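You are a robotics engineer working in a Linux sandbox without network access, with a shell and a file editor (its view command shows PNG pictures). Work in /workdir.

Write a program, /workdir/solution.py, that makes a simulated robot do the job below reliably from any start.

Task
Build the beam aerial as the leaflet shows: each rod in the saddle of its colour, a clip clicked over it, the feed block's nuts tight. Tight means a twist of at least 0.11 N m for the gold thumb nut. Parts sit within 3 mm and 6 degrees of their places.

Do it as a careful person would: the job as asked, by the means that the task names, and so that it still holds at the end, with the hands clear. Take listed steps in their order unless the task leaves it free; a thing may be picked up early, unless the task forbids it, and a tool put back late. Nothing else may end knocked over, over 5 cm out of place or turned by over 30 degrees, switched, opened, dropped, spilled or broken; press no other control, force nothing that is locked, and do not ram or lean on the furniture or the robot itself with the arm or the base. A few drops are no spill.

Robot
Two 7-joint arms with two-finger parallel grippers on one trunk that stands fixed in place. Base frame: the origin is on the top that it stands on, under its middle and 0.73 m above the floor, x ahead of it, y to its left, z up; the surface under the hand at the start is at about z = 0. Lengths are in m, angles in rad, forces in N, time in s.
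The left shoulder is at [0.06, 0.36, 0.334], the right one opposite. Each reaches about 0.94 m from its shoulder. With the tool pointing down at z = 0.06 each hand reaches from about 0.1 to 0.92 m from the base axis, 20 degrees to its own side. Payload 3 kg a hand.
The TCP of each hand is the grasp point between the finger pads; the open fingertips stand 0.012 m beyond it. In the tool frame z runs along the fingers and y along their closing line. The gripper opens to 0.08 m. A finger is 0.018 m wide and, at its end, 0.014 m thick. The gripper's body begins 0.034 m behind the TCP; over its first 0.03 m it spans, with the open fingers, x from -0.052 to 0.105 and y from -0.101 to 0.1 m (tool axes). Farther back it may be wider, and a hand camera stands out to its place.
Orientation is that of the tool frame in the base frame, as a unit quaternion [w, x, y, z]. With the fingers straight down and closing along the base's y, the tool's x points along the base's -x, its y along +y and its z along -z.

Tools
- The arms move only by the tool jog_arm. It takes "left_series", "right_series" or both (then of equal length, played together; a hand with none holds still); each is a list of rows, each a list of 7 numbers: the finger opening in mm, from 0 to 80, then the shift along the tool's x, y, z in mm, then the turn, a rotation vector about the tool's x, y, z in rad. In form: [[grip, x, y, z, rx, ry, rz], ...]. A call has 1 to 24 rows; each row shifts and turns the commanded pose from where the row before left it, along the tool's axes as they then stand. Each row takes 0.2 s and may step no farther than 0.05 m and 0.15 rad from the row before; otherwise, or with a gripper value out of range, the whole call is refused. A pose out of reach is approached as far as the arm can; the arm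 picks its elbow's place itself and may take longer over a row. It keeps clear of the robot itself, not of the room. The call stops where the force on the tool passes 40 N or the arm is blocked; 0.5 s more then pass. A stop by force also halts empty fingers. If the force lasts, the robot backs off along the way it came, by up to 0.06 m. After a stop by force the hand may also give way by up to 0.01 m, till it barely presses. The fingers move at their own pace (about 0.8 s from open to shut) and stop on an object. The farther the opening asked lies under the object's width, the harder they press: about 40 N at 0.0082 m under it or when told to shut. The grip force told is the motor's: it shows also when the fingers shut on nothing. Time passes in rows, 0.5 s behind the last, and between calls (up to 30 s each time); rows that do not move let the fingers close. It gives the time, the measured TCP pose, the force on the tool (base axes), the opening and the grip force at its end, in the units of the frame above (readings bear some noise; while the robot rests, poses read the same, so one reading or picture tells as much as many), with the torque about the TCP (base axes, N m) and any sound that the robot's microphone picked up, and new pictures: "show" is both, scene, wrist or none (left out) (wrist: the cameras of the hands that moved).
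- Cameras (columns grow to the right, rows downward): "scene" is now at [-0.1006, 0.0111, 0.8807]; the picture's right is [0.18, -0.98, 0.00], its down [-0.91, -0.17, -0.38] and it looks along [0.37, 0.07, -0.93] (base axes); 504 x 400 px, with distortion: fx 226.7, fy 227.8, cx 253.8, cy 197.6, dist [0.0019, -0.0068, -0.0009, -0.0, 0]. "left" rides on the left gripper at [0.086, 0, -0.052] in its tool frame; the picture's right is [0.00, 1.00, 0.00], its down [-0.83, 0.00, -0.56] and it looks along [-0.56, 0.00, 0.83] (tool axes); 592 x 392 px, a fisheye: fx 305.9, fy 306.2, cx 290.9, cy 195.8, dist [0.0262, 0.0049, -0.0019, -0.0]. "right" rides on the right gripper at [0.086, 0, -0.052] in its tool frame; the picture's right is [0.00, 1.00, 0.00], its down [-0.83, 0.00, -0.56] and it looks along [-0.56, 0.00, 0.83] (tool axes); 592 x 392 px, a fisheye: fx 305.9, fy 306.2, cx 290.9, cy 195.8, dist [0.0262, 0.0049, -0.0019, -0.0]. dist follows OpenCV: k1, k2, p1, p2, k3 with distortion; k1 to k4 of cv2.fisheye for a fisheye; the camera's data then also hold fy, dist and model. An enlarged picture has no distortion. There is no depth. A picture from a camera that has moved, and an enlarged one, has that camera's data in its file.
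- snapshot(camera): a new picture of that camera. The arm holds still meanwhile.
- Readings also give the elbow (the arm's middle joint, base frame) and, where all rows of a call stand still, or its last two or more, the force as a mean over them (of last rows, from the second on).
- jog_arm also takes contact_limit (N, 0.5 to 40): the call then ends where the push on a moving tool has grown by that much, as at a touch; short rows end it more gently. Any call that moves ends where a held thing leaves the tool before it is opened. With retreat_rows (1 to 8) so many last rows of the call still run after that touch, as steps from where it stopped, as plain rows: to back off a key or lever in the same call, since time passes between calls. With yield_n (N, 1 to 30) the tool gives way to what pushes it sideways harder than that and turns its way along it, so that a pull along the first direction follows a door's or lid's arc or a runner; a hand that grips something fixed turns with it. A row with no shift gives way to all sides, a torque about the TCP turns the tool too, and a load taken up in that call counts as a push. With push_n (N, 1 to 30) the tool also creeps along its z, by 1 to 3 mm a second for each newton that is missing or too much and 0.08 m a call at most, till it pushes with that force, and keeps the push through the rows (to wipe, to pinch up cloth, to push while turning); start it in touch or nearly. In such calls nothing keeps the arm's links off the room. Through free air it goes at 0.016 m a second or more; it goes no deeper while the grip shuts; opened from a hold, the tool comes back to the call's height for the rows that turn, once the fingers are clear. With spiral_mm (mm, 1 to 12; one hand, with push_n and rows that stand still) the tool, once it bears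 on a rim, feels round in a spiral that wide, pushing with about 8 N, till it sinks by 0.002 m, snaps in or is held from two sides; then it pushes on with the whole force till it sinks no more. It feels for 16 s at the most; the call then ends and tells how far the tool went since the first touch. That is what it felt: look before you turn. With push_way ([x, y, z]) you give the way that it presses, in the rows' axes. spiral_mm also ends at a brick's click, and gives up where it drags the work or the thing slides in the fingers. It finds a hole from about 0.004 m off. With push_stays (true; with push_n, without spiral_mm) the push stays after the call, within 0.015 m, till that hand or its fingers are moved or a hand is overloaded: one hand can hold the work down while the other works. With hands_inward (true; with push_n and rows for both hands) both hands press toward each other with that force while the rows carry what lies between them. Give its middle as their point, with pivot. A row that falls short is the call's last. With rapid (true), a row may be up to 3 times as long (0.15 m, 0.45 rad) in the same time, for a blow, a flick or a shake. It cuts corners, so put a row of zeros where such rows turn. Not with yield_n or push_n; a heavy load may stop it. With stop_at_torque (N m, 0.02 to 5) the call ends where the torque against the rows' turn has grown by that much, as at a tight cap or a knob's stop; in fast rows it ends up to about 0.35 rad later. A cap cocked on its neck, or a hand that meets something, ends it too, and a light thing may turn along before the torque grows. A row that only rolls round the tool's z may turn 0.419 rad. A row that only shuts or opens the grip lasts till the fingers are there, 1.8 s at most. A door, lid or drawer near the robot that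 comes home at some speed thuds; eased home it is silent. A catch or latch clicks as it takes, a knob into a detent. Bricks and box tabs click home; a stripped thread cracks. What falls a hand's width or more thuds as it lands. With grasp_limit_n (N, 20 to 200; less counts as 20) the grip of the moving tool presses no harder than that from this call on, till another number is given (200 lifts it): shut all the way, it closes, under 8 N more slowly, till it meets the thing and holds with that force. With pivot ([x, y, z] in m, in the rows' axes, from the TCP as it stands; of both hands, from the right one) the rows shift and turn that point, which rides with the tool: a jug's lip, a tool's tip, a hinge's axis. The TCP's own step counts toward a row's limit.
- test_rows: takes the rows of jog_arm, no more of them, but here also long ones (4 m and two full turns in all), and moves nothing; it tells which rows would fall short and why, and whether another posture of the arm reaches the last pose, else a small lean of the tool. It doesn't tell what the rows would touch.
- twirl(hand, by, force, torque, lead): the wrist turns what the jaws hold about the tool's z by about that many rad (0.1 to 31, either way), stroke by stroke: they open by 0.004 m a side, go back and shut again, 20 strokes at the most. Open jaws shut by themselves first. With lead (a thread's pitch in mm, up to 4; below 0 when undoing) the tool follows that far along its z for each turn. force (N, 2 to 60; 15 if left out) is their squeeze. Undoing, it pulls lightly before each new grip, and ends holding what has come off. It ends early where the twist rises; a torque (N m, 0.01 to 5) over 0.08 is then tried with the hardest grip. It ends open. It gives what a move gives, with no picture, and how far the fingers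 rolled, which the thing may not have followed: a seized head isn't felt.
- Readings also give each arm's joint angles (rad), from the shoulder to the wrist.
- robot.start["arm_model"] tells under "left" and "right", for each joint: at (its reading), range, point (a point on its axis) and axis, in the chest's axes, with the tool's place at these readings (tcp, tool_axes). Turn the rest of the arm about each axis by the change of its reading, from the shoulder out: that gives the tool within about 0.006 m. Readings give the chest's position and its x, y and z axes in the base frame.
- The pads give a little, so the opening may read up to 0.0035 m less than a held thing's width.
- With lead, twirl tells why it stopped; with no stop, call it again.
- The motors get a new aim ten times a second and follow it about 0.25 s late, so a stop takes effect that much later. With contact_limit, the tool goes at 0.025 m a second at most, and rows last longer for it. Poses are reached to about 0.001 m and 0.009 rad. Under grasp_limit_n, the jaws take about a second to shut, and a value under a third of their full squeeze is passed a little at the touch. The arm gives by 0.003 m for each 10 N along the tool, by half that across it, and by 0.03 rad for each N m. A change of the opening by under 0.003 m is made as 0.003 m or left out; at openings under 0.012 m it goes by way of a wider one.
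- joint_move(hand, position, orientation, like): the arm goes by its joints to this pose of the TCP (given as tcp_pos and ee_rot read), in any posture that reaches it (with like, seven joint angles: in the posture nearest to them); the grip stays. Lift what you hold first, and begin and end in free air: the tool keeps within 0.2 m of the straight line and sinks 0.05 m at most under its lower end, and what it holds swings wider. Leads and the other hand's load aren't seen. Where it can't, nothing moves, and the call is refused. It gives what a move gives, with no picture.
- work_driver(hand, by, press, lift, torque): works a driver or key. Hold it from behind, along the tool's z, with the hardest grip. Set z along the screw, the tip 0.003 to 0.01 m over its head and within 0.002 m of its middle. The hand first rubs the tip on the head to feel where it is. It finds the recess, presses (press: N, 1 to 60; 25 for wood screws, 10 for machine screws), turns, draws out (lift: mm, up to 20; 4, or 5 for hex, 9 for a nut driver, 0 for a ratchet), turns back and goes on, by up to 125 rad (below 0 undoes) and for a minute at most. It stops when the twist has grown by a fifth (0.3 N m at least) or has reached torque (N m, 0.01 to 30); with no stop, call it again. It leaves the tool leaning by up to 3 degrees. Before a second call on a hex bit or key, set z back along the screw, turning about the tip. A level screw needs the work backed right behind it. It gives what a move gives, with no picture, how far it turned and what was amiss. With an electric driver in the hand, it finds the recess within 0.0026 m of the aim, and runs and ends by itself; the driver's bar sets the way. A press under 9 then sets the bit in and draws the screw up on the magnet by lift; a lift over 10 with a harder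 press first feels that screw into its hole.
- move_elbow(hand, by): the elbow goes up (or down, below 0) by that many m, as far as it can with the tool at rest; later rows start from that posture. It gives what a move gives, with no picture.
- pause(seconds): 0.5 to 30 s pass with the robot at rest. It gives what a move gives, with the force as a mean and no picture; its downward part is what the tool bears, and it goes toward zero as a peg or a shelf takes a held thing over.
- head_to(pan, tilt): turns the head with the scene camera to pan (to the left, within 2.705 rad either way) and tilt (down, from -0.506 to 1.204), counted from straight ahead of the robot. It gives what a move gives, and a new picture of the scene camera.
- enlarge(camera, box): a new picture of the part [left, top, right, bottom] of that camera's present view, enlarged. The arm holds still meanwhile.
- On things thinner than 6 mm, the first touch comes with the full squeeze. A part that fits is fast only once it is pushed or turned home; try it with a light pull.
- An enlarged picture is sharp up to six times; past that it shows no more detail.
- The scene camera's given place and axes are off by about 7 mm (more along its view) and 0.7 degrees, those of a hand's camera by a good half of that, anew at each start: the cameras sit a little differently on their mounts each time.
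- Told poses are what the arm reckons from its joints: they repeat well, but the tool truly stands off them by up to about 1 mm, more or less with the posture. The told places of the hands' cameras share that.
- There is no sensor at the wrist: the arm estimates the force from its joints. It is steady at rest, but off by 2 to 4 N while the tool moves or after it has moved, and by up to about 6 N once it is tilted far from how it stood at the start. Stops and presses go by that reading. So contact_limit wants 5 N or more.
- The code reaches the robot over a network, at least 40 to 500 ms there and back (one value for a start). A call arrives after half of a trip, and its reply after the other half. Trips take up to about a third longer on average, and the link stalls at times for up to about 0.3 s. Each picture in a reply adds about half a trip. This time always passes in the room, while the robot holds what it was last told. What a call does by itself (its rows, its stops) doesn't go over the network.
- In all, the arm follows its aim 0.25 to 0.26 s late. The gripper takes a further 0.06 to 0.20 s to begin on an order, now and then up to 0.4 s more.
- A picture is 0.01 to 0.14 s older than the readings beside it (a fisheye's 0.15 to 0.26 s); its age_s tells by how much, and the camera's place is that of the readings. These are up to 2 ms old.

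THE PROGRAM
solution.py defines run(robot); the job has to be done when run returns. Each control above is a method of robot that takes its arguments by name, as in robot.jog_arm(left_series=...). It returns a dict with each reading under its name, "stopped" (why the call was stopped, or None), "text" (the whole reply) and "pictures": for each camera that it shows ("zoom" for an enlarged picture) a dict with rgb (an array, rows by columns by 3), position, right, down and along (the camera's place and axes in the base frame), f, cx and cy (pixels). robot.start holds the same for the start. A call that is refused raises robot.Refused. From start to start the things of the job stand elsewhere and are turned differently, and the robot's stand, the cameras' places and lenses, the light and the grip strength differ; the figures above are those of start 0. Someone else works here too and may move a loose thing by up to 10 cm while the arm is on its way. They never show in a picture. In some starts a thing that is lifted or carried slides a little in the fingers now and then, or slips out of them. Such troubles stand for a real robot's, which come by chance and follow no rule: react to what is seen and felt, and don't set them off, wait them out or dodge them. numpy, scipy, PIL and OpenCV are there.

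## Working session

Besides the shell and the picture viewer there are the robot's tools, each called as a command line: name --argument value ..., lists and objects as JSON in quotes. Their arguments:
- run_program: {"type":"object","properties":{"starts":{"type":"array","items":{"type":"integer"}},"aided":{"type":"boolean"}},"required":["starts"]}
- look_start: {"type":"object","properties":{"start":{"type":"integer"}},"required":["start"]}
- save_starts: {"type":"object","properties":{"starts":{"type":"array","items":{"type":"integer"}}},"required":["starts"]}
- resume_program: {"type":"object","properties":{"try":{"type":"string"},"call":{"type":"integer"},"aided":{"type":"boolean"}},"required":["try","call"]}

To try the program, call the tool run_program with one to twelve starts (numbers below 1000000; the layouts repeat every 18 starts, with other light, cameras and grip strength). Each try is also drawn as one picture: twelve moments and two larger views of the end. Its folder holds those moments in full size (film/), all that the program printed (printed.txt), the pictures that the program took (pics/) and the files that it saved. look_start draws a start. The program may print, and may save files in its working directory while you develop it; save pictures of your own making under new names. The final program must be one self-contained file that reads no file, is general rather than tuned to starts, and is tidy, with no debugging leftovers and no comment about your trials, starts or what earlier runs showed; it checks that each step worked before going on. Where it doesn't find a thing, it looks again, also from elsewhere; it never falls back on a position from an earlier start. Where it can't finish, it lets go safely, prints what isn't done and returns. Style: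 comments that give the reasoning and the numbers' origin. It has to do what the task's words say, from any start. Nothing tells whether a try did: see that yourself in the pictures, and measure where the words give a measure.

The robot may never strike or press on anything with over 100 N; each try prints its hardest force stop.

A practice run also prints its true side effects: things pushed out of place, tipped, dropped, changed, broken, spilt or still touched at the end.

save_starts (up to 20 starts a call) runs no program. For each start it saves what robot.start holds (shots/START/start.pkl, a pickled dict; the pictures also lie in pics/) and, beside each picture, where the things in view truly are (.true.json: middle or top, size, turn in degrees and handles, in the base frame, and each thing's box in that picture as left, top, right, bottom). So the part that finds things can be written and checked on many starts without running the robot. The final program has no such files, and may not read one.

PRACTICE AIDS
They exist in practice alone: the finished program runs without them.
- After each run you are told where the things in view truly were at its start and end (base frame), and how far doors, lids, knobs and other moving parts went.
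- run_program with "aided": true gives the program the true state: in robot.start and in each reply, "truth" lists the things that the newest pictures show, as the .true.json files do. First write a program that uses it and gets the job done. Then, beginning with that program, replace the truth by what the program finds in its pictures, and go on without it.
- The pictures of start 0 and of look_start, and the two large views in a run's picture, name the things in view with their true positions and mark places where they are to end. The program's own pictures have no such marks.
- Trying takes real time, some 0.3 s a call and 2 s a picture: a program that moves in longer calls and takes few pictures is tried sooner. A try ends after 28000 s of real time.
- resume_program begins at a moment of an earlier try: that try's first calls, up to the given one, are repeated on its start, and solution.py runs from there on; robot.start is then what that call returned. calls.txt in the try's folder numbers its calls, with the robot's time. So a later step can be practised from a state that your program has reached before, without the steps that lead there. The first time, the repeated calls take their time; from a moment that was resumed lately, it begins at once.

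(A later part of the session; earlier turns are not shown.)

```bash
cd /workdir; wc -l src/*.py; cat src/a_head.py src/b_shapes.py src/c_view.py
```

```text
    76 src/a_head.py
   188 src/b_shapes.py
   101 src/c_view.py
   122 src/d_fit.py
   232 src/e_match.py
   134 src/g_chain.py
   125 src/h_room.py
   259 src/i_arm.py
   301 src/j_plan.py
   331 src/k_sight.py
   356 src/m_job.py
  2225 total
import itertools

import cv2
import numpy as np
from scipy.optimize import least_squares
from scipy.spatial import ConvexHull, cKDTree
from scipy.spatial.transform import Rotation

MM = 1e-3
DEG = np.pi / 180
HANDS = ("left", "right")
UP = np.array([0.0, 0.0, 1.0])


# ----------------------------------------------------------------------------------------
# Poses are 4 x 4 matrices in the base frame.
# ----------------------------------------------------------------------------------------

def pose(at=(0, 0, 0), turn=(0, 0, 0)):
    """A pose from a place and a rotation vector or matrix."""
    T = np.eye(4)
    T[:3, :3] = turn if np.shape(turn) == (3, 3) else cv2.Rodrigues(np.array(turn, float))[0]
    T[:3, 3] = at
    return T


def shift(x=0.0, y=0.0, z=0.0):
    return pose((x, y, z))


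def turn(x=0.0, y=0.0, z=0.0):
    return pose(turn=(x, y, z))


def downward(at, yaw):
    """The tool pointing down with its fingers closing along that bearing."""
    return pose(at, (0, 0, yaw - np.pi / 2)) @ turn(y=np.pi)


def about(point, spin):
    """The turn by a rotation vector about a point."""
    return pose(point, spin) @ pose(-point)


def bearing(v):
    return np.arctan2(v[1], v[0])


def inverse(T):
    return pose(-T[:3, :3].T @ T[:3, 3], T[:3, :3].T)


def carry(T, points):
    return np.asarray(points) @ T[:3, :3].T + T[:3, 3]


def rotvec(T):
    return Rotation.from_matrix(T[..., :3, :3]).as_rotvec()


def norm(v):
    return np.linalg.norm(v, axis=-1)


def unit(v):
    return v / np.maximum(norm(v), 1e-12)[..., None]


def apart(A, B):
    """The distance and the angle between two poses."""
    return norm(A[:3, 3] - B[:3, 3]), norm(rotvec(inverse(A) @ B))


def ramp(x, zero, one):
    return np.clip((x - zero) / (one - zero), 0, 1)


# ----------------------------------------------------------------------------------------
# Shapes: unions of convex solids. Sizes are in mm, measured in enlarged pictures.
# ----------------------------------------------------------------------------------------

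class Solid:
    """The convex hull of some corners (mm), grown by the radius of its rounded edges."""

    def __init__(self, corners, stuff, radius=0.0):
        self.corners = np.array(corners, float) * MM
        self.stuff, self.radius = stuff, radius * MM
        hull = ConvexHull(self.corners)
        self.planes = np.unique(hull.equations.round(7), axis=0)
        self.planes[:, 3] -= self.radius
        edges = []
        for face, neighbours in enumerate(hull.neighbors):
            for corner, other in enumerate(neighbours):
                n1, n2 = hull.equations[face, :3], hull.equations[other, :3]
                if other > face and n1 @ n2 < 0.9999:
                    a, b = self.corners[np.delete(hull.simplices[face], corner)]
                    count = max(1, round(norm(b - a) / (1.5 * MM)))
                    for t in (np.arange(count) + 0.5) / count:
                        edges.append([a + t * (b - a), unit(b - a), n1, n2])
        # Points along the edges, each with the edge's direction and its two faces' normals.
        self.points, self.along, self.n1, self.n2 = np.array(edges).transpose(1, 0, 2)
        self.middle = self.corners.mean(0)
        self.reach = norm(self.corners - self.middle).max() + self.radius
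        self.hull = self.corners + 0.9 * self.radius * np.sign(self.corners - self.middle)

    def hides(self, eye, points):
        """Which points this solid hides from the eye. Its skin, where its own edges lie,
        doesn't count."""
        offsets = self.planes[:, 3] + 0.1 * MM + 0.45 * self.radius
        at_eye, at_point = self.planes[:, :3] @ eye + offsets, points @ self.planes[:, :3].T + offsets
        with np.errstate(divide="ignore", invalid="ignore"):
            t = at_eye / (at_eye - at_point)
        enter = np.where((at_eye > 0) & (at_point <= 0), t, 0).max(1)
        leave = np.where((at_eye <= 0) & (at_point > 0), t, 1).min(1)
        return (enter < leave) & ~((at_eye > 0) & (at_point > 0)).any(1)

    def gap(self, points):
        """The points' distance from the solid: exact beside a face, a little less at a corner."""
        return (points @ self.planes[:, :3].T + self.planes[:, 3]).max(-1)


def box(x, y, z, stuff, radius=0.0):
    """Each span is (from, to), or a width about zero."""
    spans = [sorted(s) if np.ndim(s) else (-s / 2, s / 2) for s in (x, y, z)]
    return Solid(list(itertools.product(*[(a + radius, b - radius) for a, b in spans])),
                 stuff, radius)


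def lathe(rings, stuff, axis=2, at=(0, 0, 0), sides=20):
    """A round solid through rings of (place along the axis, diameter)."""
    angles = np.arange(sides) * 2 * np.pi / sides
    corners = [np.roll([d / 2 * np.cos(a), d / 2 * np.sin(a), h], axis - 2) + at
               for h, d in rings for a in angles]
    return Solid(corners, stuff)


def cylinder(span, diameter, stuff, **more):
    return lathe([(span[0], diameter), (span[1], diameter)], stuff, **more)


COLOURS = ("red", "orange", "yellow", "green", "blue", "purple")
ROD_LENGTH = dict(zip(COLOURS, (174, 153, 150, 147, 144, 140)))

# Each part has its origin in its middle and, once it is built in, x along the boom and z up.


def rod_shape(colour):
    end = ROD_LENGTH[colour] / 2
    solids = [box(14, 22, 14, colour, 1.0)]
    for s in (-1, 1):
        solids += [cylinder((s * 11, s * (end - 14)), 6, "pale", axis=1, sides=12),
                   cylinder((s * (end - 14), s * end), 7, colour, axis=1, sides=12)]
    return solids


def block_shape():
    outline = [(sx * (29 + 4 * np.cos(a)), sy * (9 + 4 * np.sin(a)), z) for sx in (-1, 1)
               for sy in (-1, 1) for a in np.linspace(0, np.pi / 2, 5) for z in (-6, 6)]
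    return [Solid(outline, "black", 1.0)] + [
        solid for s in (-1, 1) for solid in (
            cylinder((s * 14, s * 82), 6, "orange", axis=1, sides=12),
            cylinder((-7.05, 7.05), 5.6, "hole", at=(s * 22, 0, 0), sides=12))]


def nut_shape():
    return [cylinder((-3.5, 6.5), 17.5, "gold"), cylinder((-6.5, -3.5), 11, "gold"),
            cylinder((-6.55, 6.55), 5.4, "hole", sides=12)]


def clip_shape():
    leg = [(10.45, 6.1), (13.6, 6.1), (13.6, -10.3), (11.5, -10.3), (10.45, -9.3)]
    return [box(27.1, 15.9, (6.1, 10.35), "pale", 0.9)] + [
        Solid([(s * x, y, z) for x, z in leg for y in (-7.95, 7.95)], "pale") for s in (-1, 1)]


SHAPES = {colour: rod_shape(colour) for colour in COLOURS}
SHAPES.update(block=block_shape(), nut=nut_shape(), clip=clip_shape())

# The boom's origin is on the table under the yellow saddle; x runs towards purple.
SADDLE_X = dict(zip(COLOURS, (-227.8, -67, 0, 67, 134, 201)))
SEAT_X = -147.4
STUD_X = (SEAT_X - 22, SEAT_X + 22)
STAND_X = (-196, 167.5)
DECK = 52  # height of the saddles' floors and of the feed block's seat
WALL = 58  # height of the saddles' walls and guide posts
STUD_TOP = 77.5


def saddle_shape(colour):
    x = SADDLE_X[colour]
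    solids = [box((x - 16, x + 16), 29, (38, DECK), colour, 1.5)]
    for s in (-1, 1):
        solids += [box((x + s * 8.7, x + s * 10), 28.2, (DECK, WALL), colour),
                   box((x - 7.4, x + 7.4), (s * 12.7, s * 14.1), (DECK, WALL), colour)]
        solids += [box((x + s * 10, x + s * 15), (t * 10, t * 13.1), (DECK, WALL), colour)
                   for t in (-1, 1)]
    return solids


def boom_shape():
    solids = [box((-254, 228), 20.2, (30, 50), "pale", 0.8),
              box((-257.5, -254), 21.6, (29.2, 50.8), "black", 0.8),
              box((228, 231.5), 21.6, (29.2, 50.8), "black", 0.8),
              box((SEAT_X - 35, SEAT_X + 35), 30, (38, DECK), "black", 1.5),
              cylinder((15, 24), 6, "gold", axis=1, at=(SEAT_X, 0, 45), sides=12)]
    solids += [lathe([(DECK, 4.8), (STUD_TOP - 3, 4.8), (STUD_TOP, 1.4)], "gold", at=(x, 0, 0),
                     sides=12) for x in STUD_X]
    for x, s in itertools.product(STAND_X, (-1, 1)):
        solids += [box((x - 10, x + 10), (s * 10, s * 16), (0, 47), "black", 1.0),
                   box((x - 7.5, x + 7.5), (s * 16, s * 32), (0, 4), "black", 1.0)]
    return solids + [solid for colour in COLOURS for solid in saddle_shape(colour)]


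SHAPES["boom"] = boom_shape()

# The leaflet's origin is the middle of its foot, with y towards the wall. The sheet leans back
# by 30 degrees on a prop that ends 193 mm behind.
SHAPES["leaflet"] = [Solid([(x, y + t, z) for x in (-210, 210) for y, z in ((0, 2), (150, 263))
                            for t in (0, 1.5)], "pale")]
LEAFLET_ROOM = Solid([(x, y, z) for x in (-210, 210)
                      for y, z in ((-2, 0), (150, 265), (193, 265), (193, 0))], "pale")


def skin(solids):
    """Points on a shape's surface, about 4 mm apart, its corners among them."""
    solids = [solid for solid in solids if solid.stuff != "hole"]
    points = [solid.hull for solid in solids]
    for solid in solids:
        for a, b, c in solid.hull[ConvexHull(solid.hull).simplices]:
            count = int(max(norm(b - a), norm(c - a)) / (2 * MM)) + 2
            s, t = np.array(np.nonzero(np.tri(count)[::-1]))[..., None] / (count - 1)
            points.append(a + s * (b - a) + t * (c - a))
    points = np.vstack(points)
    return points[np.unique(np.floor(points / (4 * MM)), axis=0, return_index=True)[1]]


SKINS = {kind: skin(solids) for kind, solids in SHAPES.items()}
CORNERS = {kind: np.vstack([solid.hull for solid in solids]) for kind, solids in SHAPES.items()}


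def resting(kind, T):
    """T, raised or lowered till the part touches the bench."""
    return shift(z=-carry(T, CORNERS[kind])[:, 2].min()) @ T


class Seat:
    """The place of one part in the aerial: its middle at x and z (mm) on the boom."""

    def __init__(self, name, kind, x, z, needs=None):
        self.name, self.kind, self.needs = name, kind, needs
        self.pose = shift(x * MM, 0, z * MM)


def leaflet_steps():
    """The seats in the leaflet's order: feed block, nuts, rods, clips."""
    block = Seat("feed block", "block", SEAT_X, 59)
    nuts = [Seat(f"thumb nut {k + 1}", "nut", x, 72.5, block) for k, x in enumerate(STUD_X)]
    rods = [Seat(f"{colour} rod", colour, SADDLE_X[colour], 61) for colour in COLOURS]
    clips = [Seat(f"clip on the {rod.name}", "clip", SADDLE_X[rod.kind], 62.3, rod) for rod in rods]
    return [block, *nuts, *rods, *clips]


SEATS = leaflet_steps()


# ----------------------------------------------------------------------------------------
# Pictures, and fitting a shape's edges to them.
# ----------------------------------------------------------------------------------------

class View:
    """A picture with its camera; fix is the pose of the true camera in the told one."""

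    def __init__(self, picture, fix=None):
        self.picture = picture
        axes = np.column_stack([picture[k] for k in ("right", "down", "along")])
        self.told = pose(picture["position"], Rotation.from_matrix(axes).as_matrix())
        self.camera = self.told if fix is None else self.told @ fix
        self.f = np.array([picture["f"], picture.get("fy", picture["f"])])
        self.centre = np.array([picture["cx"], picture["cy"]])
        self.rgb = np.asarray(picture["rgb"])
        self.size = np.array(self.rgb.shape[1::-1])
        self.smooth = None

    @property
    def eye(self):
        return self.camera[:3, 3]

    def project(self, points):
        local = (points - self.eye) @ self.camera[:3, :3]
        model, k = self.picture.get("model"), self.picture.get("dist")
        if model == "fisheye":
            r = np.maximum(norm(local[..., :2]), 1e-9)
            a = np.minimum(np.arctan2(r, local[..., 2]), 1.5)
            flat = local[..., :2] * (a * np.polyval([*k[::-1], 1], a * a) / r)[..., None]
        else:
            flat = local[..., :2] / np.maximum(local[..., 2:], 1e-4)
            if model:  # The tangential terms move a point by under a pixel and are left out.
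                r2 = np.minimum((flat ** 2).sum(-1, keepdims=True), 3)
                flat = flat * np.polyval([k[4], k[1], k[0], 1], r2)
        return flat * self.f + self.centre

    def shows(self, pixels, margin=2):
        return ((pixels >= margin) & (pixels <= self.size - 1 - margin)).all(-1)

    def scale(self, point):
        """Pixels to the metre at that point."""
        across = unit(np.cross(point - self.eye, self.camera[:3, 1]))
        return norm(self.project(point + MM * across) - self.project(point)) / MM

    def profile(self, pixels):
        """Colours at the pixels, as lightness and two colour differences of like weight."""
        if self.smooth is None:
            mix = np.array([[0.3, 0.5, 0.2], [1.0, -1.0, 0.0], [-0.4, -0.4, 0.8]], np.float32)
            self.smooth = cv2.GaussianBlur(np.log(self.rgb.astype(np.float32) + 25) @ mix.T,
                                           (0, 0), 0.8)
        return cv2.remap(self.smooth, pixels.astype(np.float32), None, cv2.INTER_LINEAR,
                         borderMode=cv2.BORDER_REPLICATE)


def hidden(eye, points, things):
    """Which points the things, pairs of (solids, pose), hide from the eye."""
    out = np.zeros(len(points), bool)
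    rays = unit(points - eye)
    for solids, T in things:
        middles = carry(T, [solid.middle for solid in solids]) - eye
        off_ray = (middles ** 2).sum(1)[:, None] - (middles @ rays.T) ** 2
        near = off_ray < np.array([solid.reach for solid in solids])[:, None] ** 2
        for k in np.nonzero(near.any(1))[0]:
            own = (np.vstack([eye, points[near[k]]]) - T[:3, 3]) @ T[:3, :3]
            out[near[k]] |= solids[k].hides(own[0], own[1:])
    return out


def edges_from(eye, solids, T, blockers=()):
    """Points on the shape's edges that are in sight from the eye, the edges' directions, the way
    out across them (all in the shape's frame), and which are on an outline, not a crease."""
    own_eye, found = carry(inverse(T), eye), []
    for solid in solids:
        sight = unit(own_eye - solid.points)
        front1, front2 = (sight * solid.n1).sum(1) > 0, (sight * solid.n2).sum(1) > 0
        outline = front1 != front2
        keep = outline | (front1 & front2 & ((solid.n1 * solid.n2).sum(1) < 0.8))
        keep &= np.abs((solid.along * sight).sum(1)) < 0.95
        found.append(np.column_stack([solid.points, solid.along, sight, solid.n1 + solid.n2, outline,
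                                      np.full(len(keep), solid.radius)])[keep])
    points, along, sight, out, outline, radius = np.hsplit(np.vstack(found), [3, 6, 9, 12, 13])
    side = unit(np.cross(along, sight))
    side *= np.sign((side * out).sum(1, keepdims=True))
    points = points + radius * np.where(outline, side, unit(out))
    keep = ~hidden(eye, carry(T, points), [(solids, T), *blockers])
    return points[keep], along[keep], side[keep], outline[keep, 0] > 0


def edges_seen(view, solids, T, blockers=()):
    """The points on edges that the view shows, the edges' normals in the picture, and which are
    on an outline."""
    found = edges_from(view.eye, solids, T, blockers)
    shown = view.shows(view.project(carry(T, found[0])), 4)
    points, along, side, outline = (column[shown] for column in found)
    pixels = view.project(carry(T, points))
    tangent = unit(view.project(carry(T, points + 0.2 * MM * along)) - pixels)
    normals = tangent[:, ::-1] * [1, -1]
    outward = view.project(carry(T, points + 0.2 * MM * side)) - pixels
    normals *= np.where((normals * outward).sum(1) < 0, -1, 1)[:, None]
    return points, normals, outline
```

```bash
cd /workdir; cat src/d_fit.py src/e_match.py
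```

```text
EDGE = 0.07  # Grain changes the log colour by about 0.02, a true edge by 0.1 or more.


def nudged(T, axes, step):
    """T after a shift and a turn about its own origin, both along the given axes."""
    return pose(T[:3, 3] + axes @ step[:3], turn(*(axes @ step[3:]))[:3, :3] @ T[:3, :3])


class Edges:
    """Where a picture has edges near those of a shape. Offsets are in pixels along the normals."""

    def __init__(self, view, solids, T, axes, spread, blockers, most=600):
        self.view = view
        found = edges_seen(view, solids, T, blockers)
        chosen = np.random.default_rng(0).permutation(len(found[0]))[:most]
        self.points, self.normals, self.outline = (a[chosen] for a in found)
        self.weights = np.where(self.outline, 1.0, 0.6)
        if len(self.points) < 12:
            return
        self.pixels = view.project(carry(T, self.points))
        self.slopes = np.column_stack([self.offsets(nudged(T, axes, 1e-3 * step)) * 1e3
                                       for step in np.diag(spread)])
        self.fine = max(0.9, 0.15 * MM * view.scale(carry(T, self.points.mean(0))))
        self.reach = int(min(110, np.abs(self.slopes).sum(1).max() + 4 * self.fine))
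        steps = np.arange(-self.reach - 2, self.reach + 3)
        line = self.pixels[:, None] + steps[:, None] * self.normals[:, None]
        aside = 1.3 * self.normals[:, None, ::-1] * [1, -1]
        left, middle, right = (view.profile(line + k * aside) for k in (-1, 0, 1))
        colours = (left + middle + right) / 3
        # An edge that crosses the line at a slant changes the colour sideways too: take that off.
        change = norm(colours[:, 2:] - colours[:, :-2]) - 0.6 * norm(right - left)[:, 1:-1]
        before, here, after = change[:, :-2], change[:, 1:-1], change[:, 2:]
        peak = (here >= before) & (here > after) & (here > 0)
        self.strength = np.where(peak, here ** 2 / (here ** 2 + EDGE ** 2), 0).astype(np.float32)
        self.sharp = np.where(peak, here, 0)
        self.places = steps[2:-2] + np.where(
            peak, 0.5 * (after - before) / np.maximum(2 * here - before - after, 1e-6), 0)

    def offsets(self, T):
        return ((self.view.project(carry(T, self.points)) - self.pixels) * self.normals).sum(1)

    def search(self):
        """The step, in units of the spread, that puts most edges on edges: a cloud of guesses
        is narrowed round the best, while the edges are blurred less and less."""
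        rng = np.random.default_rng(0)
        free = norm(self.slopes.T) > 0
        typical = np.sqrt((self.slopes ** 2).sum(1).mean())
        guesses = rng.uniform(-1, 1, (4000, 6)) * free
        rows = np.arange(len(self.points))
        for size in (0.1, 0.06, 0.035, 0.02, 0.01):
            width = max(self.fine, size * typical)
            spill = np.exp(-0.5 * (np.arange(-int(3 * width), int(3 * width) + 1) / width) ** 2)
            table = np.minimum(cv2.filter2D(self.strength, -1, spill[None],
                                            borderType=cv2.BORDER_CONSTANT), 1)
            columns = np.clip(np.rint(guesses @ self.slopes.T) + self.reach, 0, 2 * self.reach)
            scores = table[rows, columns.astype(int)] @ self.weights / self.weights.sum()
            best = guesses[np.argsort(0.01 * (guesses ** 2).sum(1) - scores)[:60]]
            guesses = np.vstack([best, np.repeat(best, 25, 0)
                                 + rng.normal(0, 1.5 * size, (1500, 6)) * free]).clip(-1.1, 1.1)
        return best[0]

    def match(self, offsets, width):
        """For each point the picture's edge that is strongest and nearest, and its worth."""
        near = np.exp(-0.5 * ((self.places - offsets[:, None]) / width) ** 2)
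        rows, columns = np.arange(len(near)), (np.sqrt(self.sharp) * near).argmax(1)
        return self.places[rows, columns], self.strength[rows, columns] * near[rows, columns]


def fit(view, solids, T, spread, axes=np.eye(3), blockers=()):
    """Moves a shape from T onto its edges in the picture, by up to spread (three shifts and
    three turns along the axes). Gives the pose and the share of its outline that was found."""
    spread = np.array(spread, float)
    edges = Edges(view, solids, T, axes, spread, blockers)
    if len(edges.points) < 12:
        return T, 0.0
    start, step = T, edges.search()
    # The search was linear in the step, so take the edges anew where it ended.
    edges = Edges(view, solids, nudged(start, axes, step * spread), axes, spread, blockers)
    if len(edges.points) < 12:
        return T, 0.0
    for width in edges.fine * np.array([3, 2.5, 2, 2, 1.5, 1.5, 1.5]):
        offsets = edges.offsets(nudged(start, axes, step * spread))
        places, worth = edges.match(offsets, width)
        # Points on one edge err together, so all of them count as about 20 measurements.
        weighted = edges.slopes.T * worth * edges.weights * 20 / len(worth) / edges.fine ** 2
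        step = step + np.linalg.solve(weighted @ edges.slopes + 4 * np.eye(6),
                                      weighted @ (places - offsets) - 4 * step)
    T = nudged(start, axes, step * spread)
    worth = edges.match(edges.offsets(T), 2 * edges.fine)[1]
    return T, float(worth[edges.outline].mean()) if edges.outline.any() else 0.0


def calibrate(views, poses, blockers, boom=None):
    """The true camera's pose in the told one, and the boom's pose if that isn't given, from one
    camera's views of the boom and the boom's pose as fitted in each of them alone."""
    tiny = np.full(6, 1e-4)
    seen = [Edges(v, SHAPES["boom"], T, np.eye(3), tiny, b)
            for v, T, b in zip(views, poses, blockers)]
    matches = [e.match(np.zeros(len(e.points)), 2 * e.fine) for e in seen]
    # How far off things may be: the camera on its mount (a hand's camera about half as much as
    # the head's), the boom (it stands level on the bench), and the arm in each view.
    if boom is None:
        sigma = [[4 * MM] * 3, [0.35 * DEG] * 3, [10 * MM, 10 * MM, 0.4 * MM], [0.02 * DEG] * 2, [3 * DEG]]
        boom = pose(poses[0][:3, 3] * [1, 1, 0], (0, 0, bearing(poses[0][:3, 0])))
    else:
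        sigma = [[5 * MM, 5 * MM, 9 * MM], [0.5 * DEG] * 3, [0.2 * MM] * 3, [0.02 * DEG] * 3]
    sigma = np.concatenate(sigma + [[0.25 * MM] * 3, [0.03 * DEG] * 3] * len(views))

    def unpack(x):
        x = (x * sigma).reshape(-1, 6)
        return pose(x[0, :3], x[0, 3:]), nudged(boom, np.eye(3), x[1]), x[2:]

    def misfit(x):
        fix, placed, slack = unpack(x)
        out = [x]
        for e, (places, worth), off in zip(seen, matches, slack):
            T = e.view.camera @ inverse(e.view.told @ fix @ pose(off[:3], off[3:])) @ placed
            out.append((e.offsets(T) - places) / e.fine * np.sqrt(worth * 60 / len(worth)))
        return np.concatenate(out)

    return unpack(least_squares(misfit, np.zeros(len(sigma))).x)[:2]

# ----------------------------------------------------------------------------------------
# Finding shapes by their colours.
# ----------------------------------------------------------------------------------------

TABLE_RGB = np.array([140.0, 105.0, 75.0])  # the bench top in plain light


def table_colour(rgb):
    """The bench's colour in this picture: the densest cluster of colours near its brown."""
    logs = np.log(rgb[::6, ::6].reshape(-1, 3) + 5.0)
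    mix = np.array([[1, -1, 0], [0, -1, 1], [0.05, 0.1, 0.05]])  # lightness counts little
    middle = np.log(TABLE_RGB + 5)
    for width in (0.12, 0.09, 0.06, 0.05, 0.04):
        weights = np.exp(-0.5 * (norm((logs - middle) @ mix.T) / width) ** 2) + 1e-12
        middle = weights @ logs / weights.sum()
    return np.exp(middle) - 5


def stuffs(rgb, table):
    """For each stuff a map, 0 to 1, of where the picture shows it. Scaling the bench to its
    plain colour takes out the camera's cast and exposure; the bench then has a hue of 28
    degrees and a saturation of 0.46, or down to 0.25 in the sun."""
    scaled = cv2.GaussianBlur(rgb.astype(np.float32), (0, 0), 0.6) * (TABLE_RGB / table)
    hue, saturation, value = cv2.split(cv2.cvtColor(scaled.astype(np.float32), cv2.COLOR_RGB2HSV))
    value /= TABLE_RGB[0]

    def tint(middle, width, least):
        off = np.abs((hue - middle + 180) % 360 - 180)
        return (ramp(off, width + 4, width - 4) * ramp(saturation, least - 0.07, least + 0.07)
                * ramp(value, 0.12, 0.25))

    maps = {"red": tint(356, 16, 0.45), "orange": tint(27, 13, 0.66), "yellow": tint(52, 12, 0.45),
            "green": tint(115, 40, 0.3), "blue": tint(213, 20, 0.4), "purple": tint(282, 28, 0.33),
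            "pale": ramp(saturation, 0.29, 0.17) * ramp(value, 0.45, 0.7),
            "black": ramp(saturation, 0.38, 0.26) * ramp(value, 0.85, 0.6)}
    maps["gold"] = np.maximum(maps["yellow"], tint(33, 12, 0.68))
    maps["table"] = tint(28, 14, 0.2) * ramp(saturation, 0.68, 0.58)
    return maps


def covered(view, things, grown, capsules):
    """A map of the pixels that the things and capsules cover, each grown by that many metres."""
    pieces = []
    for solids, T in things:
        for solid in solids:
            # Small solids by their corners; long ones are bent by the lens, so piece by piece.
            points = carry(T, solid.corners if solid.reach < 0.04 else solid.points[::5])
            along = points @ np.linalg.svd(points - points.mean(0), full_matrices=False)[2][0]
            pieces += [(points[(along >= start) & (along < start + 0.08)], grown + solid.radius)
                       for start in np.arange(along.min(), along.max(), 0.07)]
    ball = unit(np.array([p for p in itertools.product((-1, -0.4, 0.4, 1), repeat=3)]))
    for first, second, radius in zip(*capsules):
        centres = np.linspace(first, second, int(norm(second - first) / 0.06) + 2)
        pieces += [(np.vstack([a + radius * ball, b + radius * ball]), grown)
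                   for a, b in zip(centres, centres[1:])]
    mask = np.zeros(view.rgb.shape[:2], np.uint8)
    for points, rim in pieces:
        points = points[unit(points - view.eye) @ view.camera[:3, 2] > 0.2]
        if len(points) > 2:
            hull = cv2.convexHull(view.project(points).clip(-4000, 5000).astype(np.int32))
            width = 2 * rim * view.f[0] / norm(points - view.eye).mean()
            cv2.fillConvexPoly(mask, hull, 1)
            cv2.polylines(mask, [hull], True, 1, 1 + min(100, int(width)))
    return mask


def level_grid(centre, half, cell):
    steps = np.arange(-half, half + 1) * cell
    return np.stack(np.meshgrid(centre[0] + steps, centre[1] + steps, centre[2:]), -1)[:, :, 0]


def peaks(grid, share, least):
    """The places of a map's peaks, the highest first. Broad flat tops are left out: they are
    bigger things, such as the robot, the leaflet or the floor."""
    tops = (share > least) & (share >= cv2.dilate(share, np.ones((11, 11), np.uint8)))
    tops &= cv2.blur(share, (33, 33)) < 0.6 * share
    return grid[tops][np.argsort(-share[tops])]


class Patch:
    """A level square through a shape, on which it is tried in several poses and shifts."""

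    def __init__(self, solids, poses, centre, slack, cell):
        self.poses, self.cell = [pose(centre) @ T for T in poses], cell
        self.level = np.mean([T[2, 3] for T in self.poses])
        self.centre = np.array([*centre[:2], self.level])
        # Seen at a slant, the shape covers up to half as much again.
        self.half = int(1.5 * max(norm(solid.middle) + solid.reach for solid in solids) / cell) + 6
        self.spare = int(slack / cell)
        self.grid = level_grid(self.centre, self.half + self.spare, cell)
        steps = range(-self.spare, self.spare + 1, 1 + self.spare // 9)
        self.moves = np.array(list(itertools.product(steps, repeat=2)))

    def index(self, points):
        return ((points - self.centre)[:, :2] / self.cell + self.half).clip(0, 2 * self.half)

    @staticmethod
    def stride(points):
        return 1 + len(points) // 160

    def cells(self, indices):
        """For each shift, where some of these cells (column, row) lie in the flattened grid."""
        rows = np.array([1, len(self.grid)])
        return (indices[::self.stride(indices)] @ rows)[None] + ((self.moves + self.spare) @ rows)[:, None]

    def best(self, scores):
        table = np.array([scores(T) for T in self.poses])
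        k, move = np.unravel_index(table.argmax(), table.shape)
        return float(table.max()), shift(*self.moves[move] * self.cell) @ self.poses[k]


class Survey:
    """A view's colour maps, less what known things hide, seen from above on level planes."""

    def __init__(self, view, table):
        self.view, self.blockers = view, []
        self.maps = {name: share.astype(np.float32) for name, share in stuffs(view.rgb, table).items()}
        self.maps["seen"] = np.ones(view.rgb.shape[:2], np.float32)

    def hide(self, things, grown, capsules=((), (), ())):
        self.blockers += things
        mask = covered(self.view, things, grown, capsules) > 0
        for share in self.maps.values():
            share[mask] = 0

    def at(self, name, points):
        pixels = self.view.project(points).astype(np.float32)
        return cv2.remap(self.maps[name], pixels, None, cv2.INTER_LINEAR)

    def slants(self, grid):
        """For a grid on a level plane, the picture's edges as complex numbers: up to 1 in size,
        at twice the angle of the edge's normal, so that dark to light counts as light to dark."""
        colours = self.view.profile(self.view.project(grid))
        down, right = np.gradient(colours, axis=(0, 1))
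        change = 2 * (right + 1j * down)
        seen = cv2.erode(self.at("seen", grid), np.ones((3, 3), np.uint8))
        return seen * (change ** 2).sum(2) / ((np.abs(change) ** 2).sum(2) + EDGE ** 2)

    def plane(self, height, cell):
        eye = self.view.eye
        return level_grid([*eye[:2], height], int(min(0.9, 1.6 * (eye[2] - height)) / cell), cell)

    def blobs(self, name, height, size):
        """Places on the plane at that height round which a fair share of a patch of that size
        shows the stuff."""
        grid = self.plane(height, size / 8)
        return peaks(grid, cv2.GaussianBlur(self.at(name, grid), (0, 0), 3), 0.15)

    def knots(self, height):
        """Places where edges of many directions meet, as at a part but not at a shadow's rim."""
        grid = self.plane(height, 1.5 * MM)
        slants = self.slants(grid)
        total, real, imaginary = (cv2.GaussianBlur(part.astype(np.float32), (0, 0), 5)
                                  for part in (np.abs(slants), slants.real, slants.imag))
        return peaks(grid, total - np.hypot(real, imaginary), 0.12)

    def onto(self, level, points):
        """Where the eye sees the points on the plane at that height."""
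        rays = points - self.view.eye
        return self.view.eye + rays * ((level - self.view.eye[2]) / rays[:, 2:])

    def match(self, solids, poses, centre, slack, cell=MM):
        """Tries each pose, given about the centre, shifted level by up to slack. Gives the best
        with its score: 1 where each stuff fills its outline and ends there."""
        patch, rim = Patch(solids, poses, centre, slack, cell), 4
        names = sorted({solid.stuff for solid in solids} & set(self.maps))
        maps = {name: self.at(name, patch.grid).ravel() for name in [*names, "seen"]}

        def share(name, mask):
            cells = patch.cells(np.argwhere(mask)[:, ::-1])
            seen = maps["seen"][cells].sum(1)
            return maps[name][cells].sum(1) / (seen + 1), seen / max(1, cells.shape[1])

        def scores(T):
            masks = {name: np.zeros((2 * patch.half + 1,) * 2, np.uint8) for name in names}
            for solid in solids:
                if solid.stuff in masks:
                    corners = patch.index(self.onto(patch.level, carry(T, solid.hull)))
                    outline = cv2.convexHull((8 * corners).astype(np.int32))
                    cv2.fillConvexPoly(masks[solid.stuff], outline, 1, shift=3)
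            score = 0
            for name, mask in masks.items():
                ring = cv2.dilate(mask, np.ones((2 * rim + 1,) * 2, np.uint8)) - mask
                (inside, seen), (outside, _) = share(name, mask), share(name, ring)
                # What is mostly hidden can't vouch for much.
                score += (inside - outside) * ramp(seen, 0.1, 0.6) / len(masks)
            return score

        return patch.best(scores)

    def trace(self, solids, poses, centre, slack):
        """As match, but scored by the edges alone. These last where the sun bleaches a colour
        or a face lies in deep shade."""
        patch = Patch(solids, poses, centre, slack, MM)
        slants, shown = self.slants(patch.grid).ravel(), self.at("seen", patch.grid).ravel()

        def scores(T):
            points, along = edges_from(self.view.eye, solids, T)[:2]
            here, ahead = (self.onto(patch.level, carry(T, points + k * MM * along)) for k in (0, 1))
            normals = np.exp(-2j * bearing((ahead - here).T))[::patch.stride(points)]
            cells = patch.cells(np.rint(patch.index(here)).astype(int))
            seen = shown[cells].mean(1)
            return -(slants[cells] * normals).real.mean(1) / (seen + 0.01) * ramp(seen, 0.1, 0.6)

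        return patch.best(scores)

    def tint(self, kind, T, names):
        """For each stuff, the share of the part's coloured solids that shows it."""
        solids = [solid for solid in SHAPES[kind] if solid.stuff == SHAPES[kind][0].stuff]
        weights = np.random.default_rng(0).dirichlet(np.ones(2) / 2, 200)
        points = np.vstack([weights[:, :1] * s.hull[np.arange(200) % len(s.hull)]
                            + weights[:, 1:] * s.hull[np.arange(200) * 7 // 3 % len(s.hull)] for s in solids])
        points = carry(T, points)[None]
        return {name: self.at(name, points).sum() / (self.at("seen", points).sum() + 1) for name in names}


def find_boom(survey):
    """The boom's pose and a score, from the row of its six coloured saddles."""
    spots = np.array([[x * MM, 0, 0.05] for x in SADDLE_X.values()])
    best = 0.0, None
    for colour in ("green", "blue", "purple", "red"):
        for blob in survey.blobs(colour, 0.05, 0.03)[:6]:
            poses = np.array([pose(blob * [1, 1, 0], (0, 0, yaw)) @ shift(-SADDLE_X[colour] * MM)
                              for yaw in np.arange(0, 360, 1.5) * DEG])
            patch = np.array(list(itertools.product((-8, 0, 8), (-8, 0, 8), (0,)))) * MM
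            score = np.mean([survey.at(name, np.einsum("nij,pj->npi", poses[:, :3, :3], spot + patch)
                                       + poses[:, None, :3, 3]).mean(1)
                             for name, spot in zip(COLOURS, spots)], 0)
            if score.max() > best[0]:
                best = score.max(), poses[score.argmax()]
    return best
```

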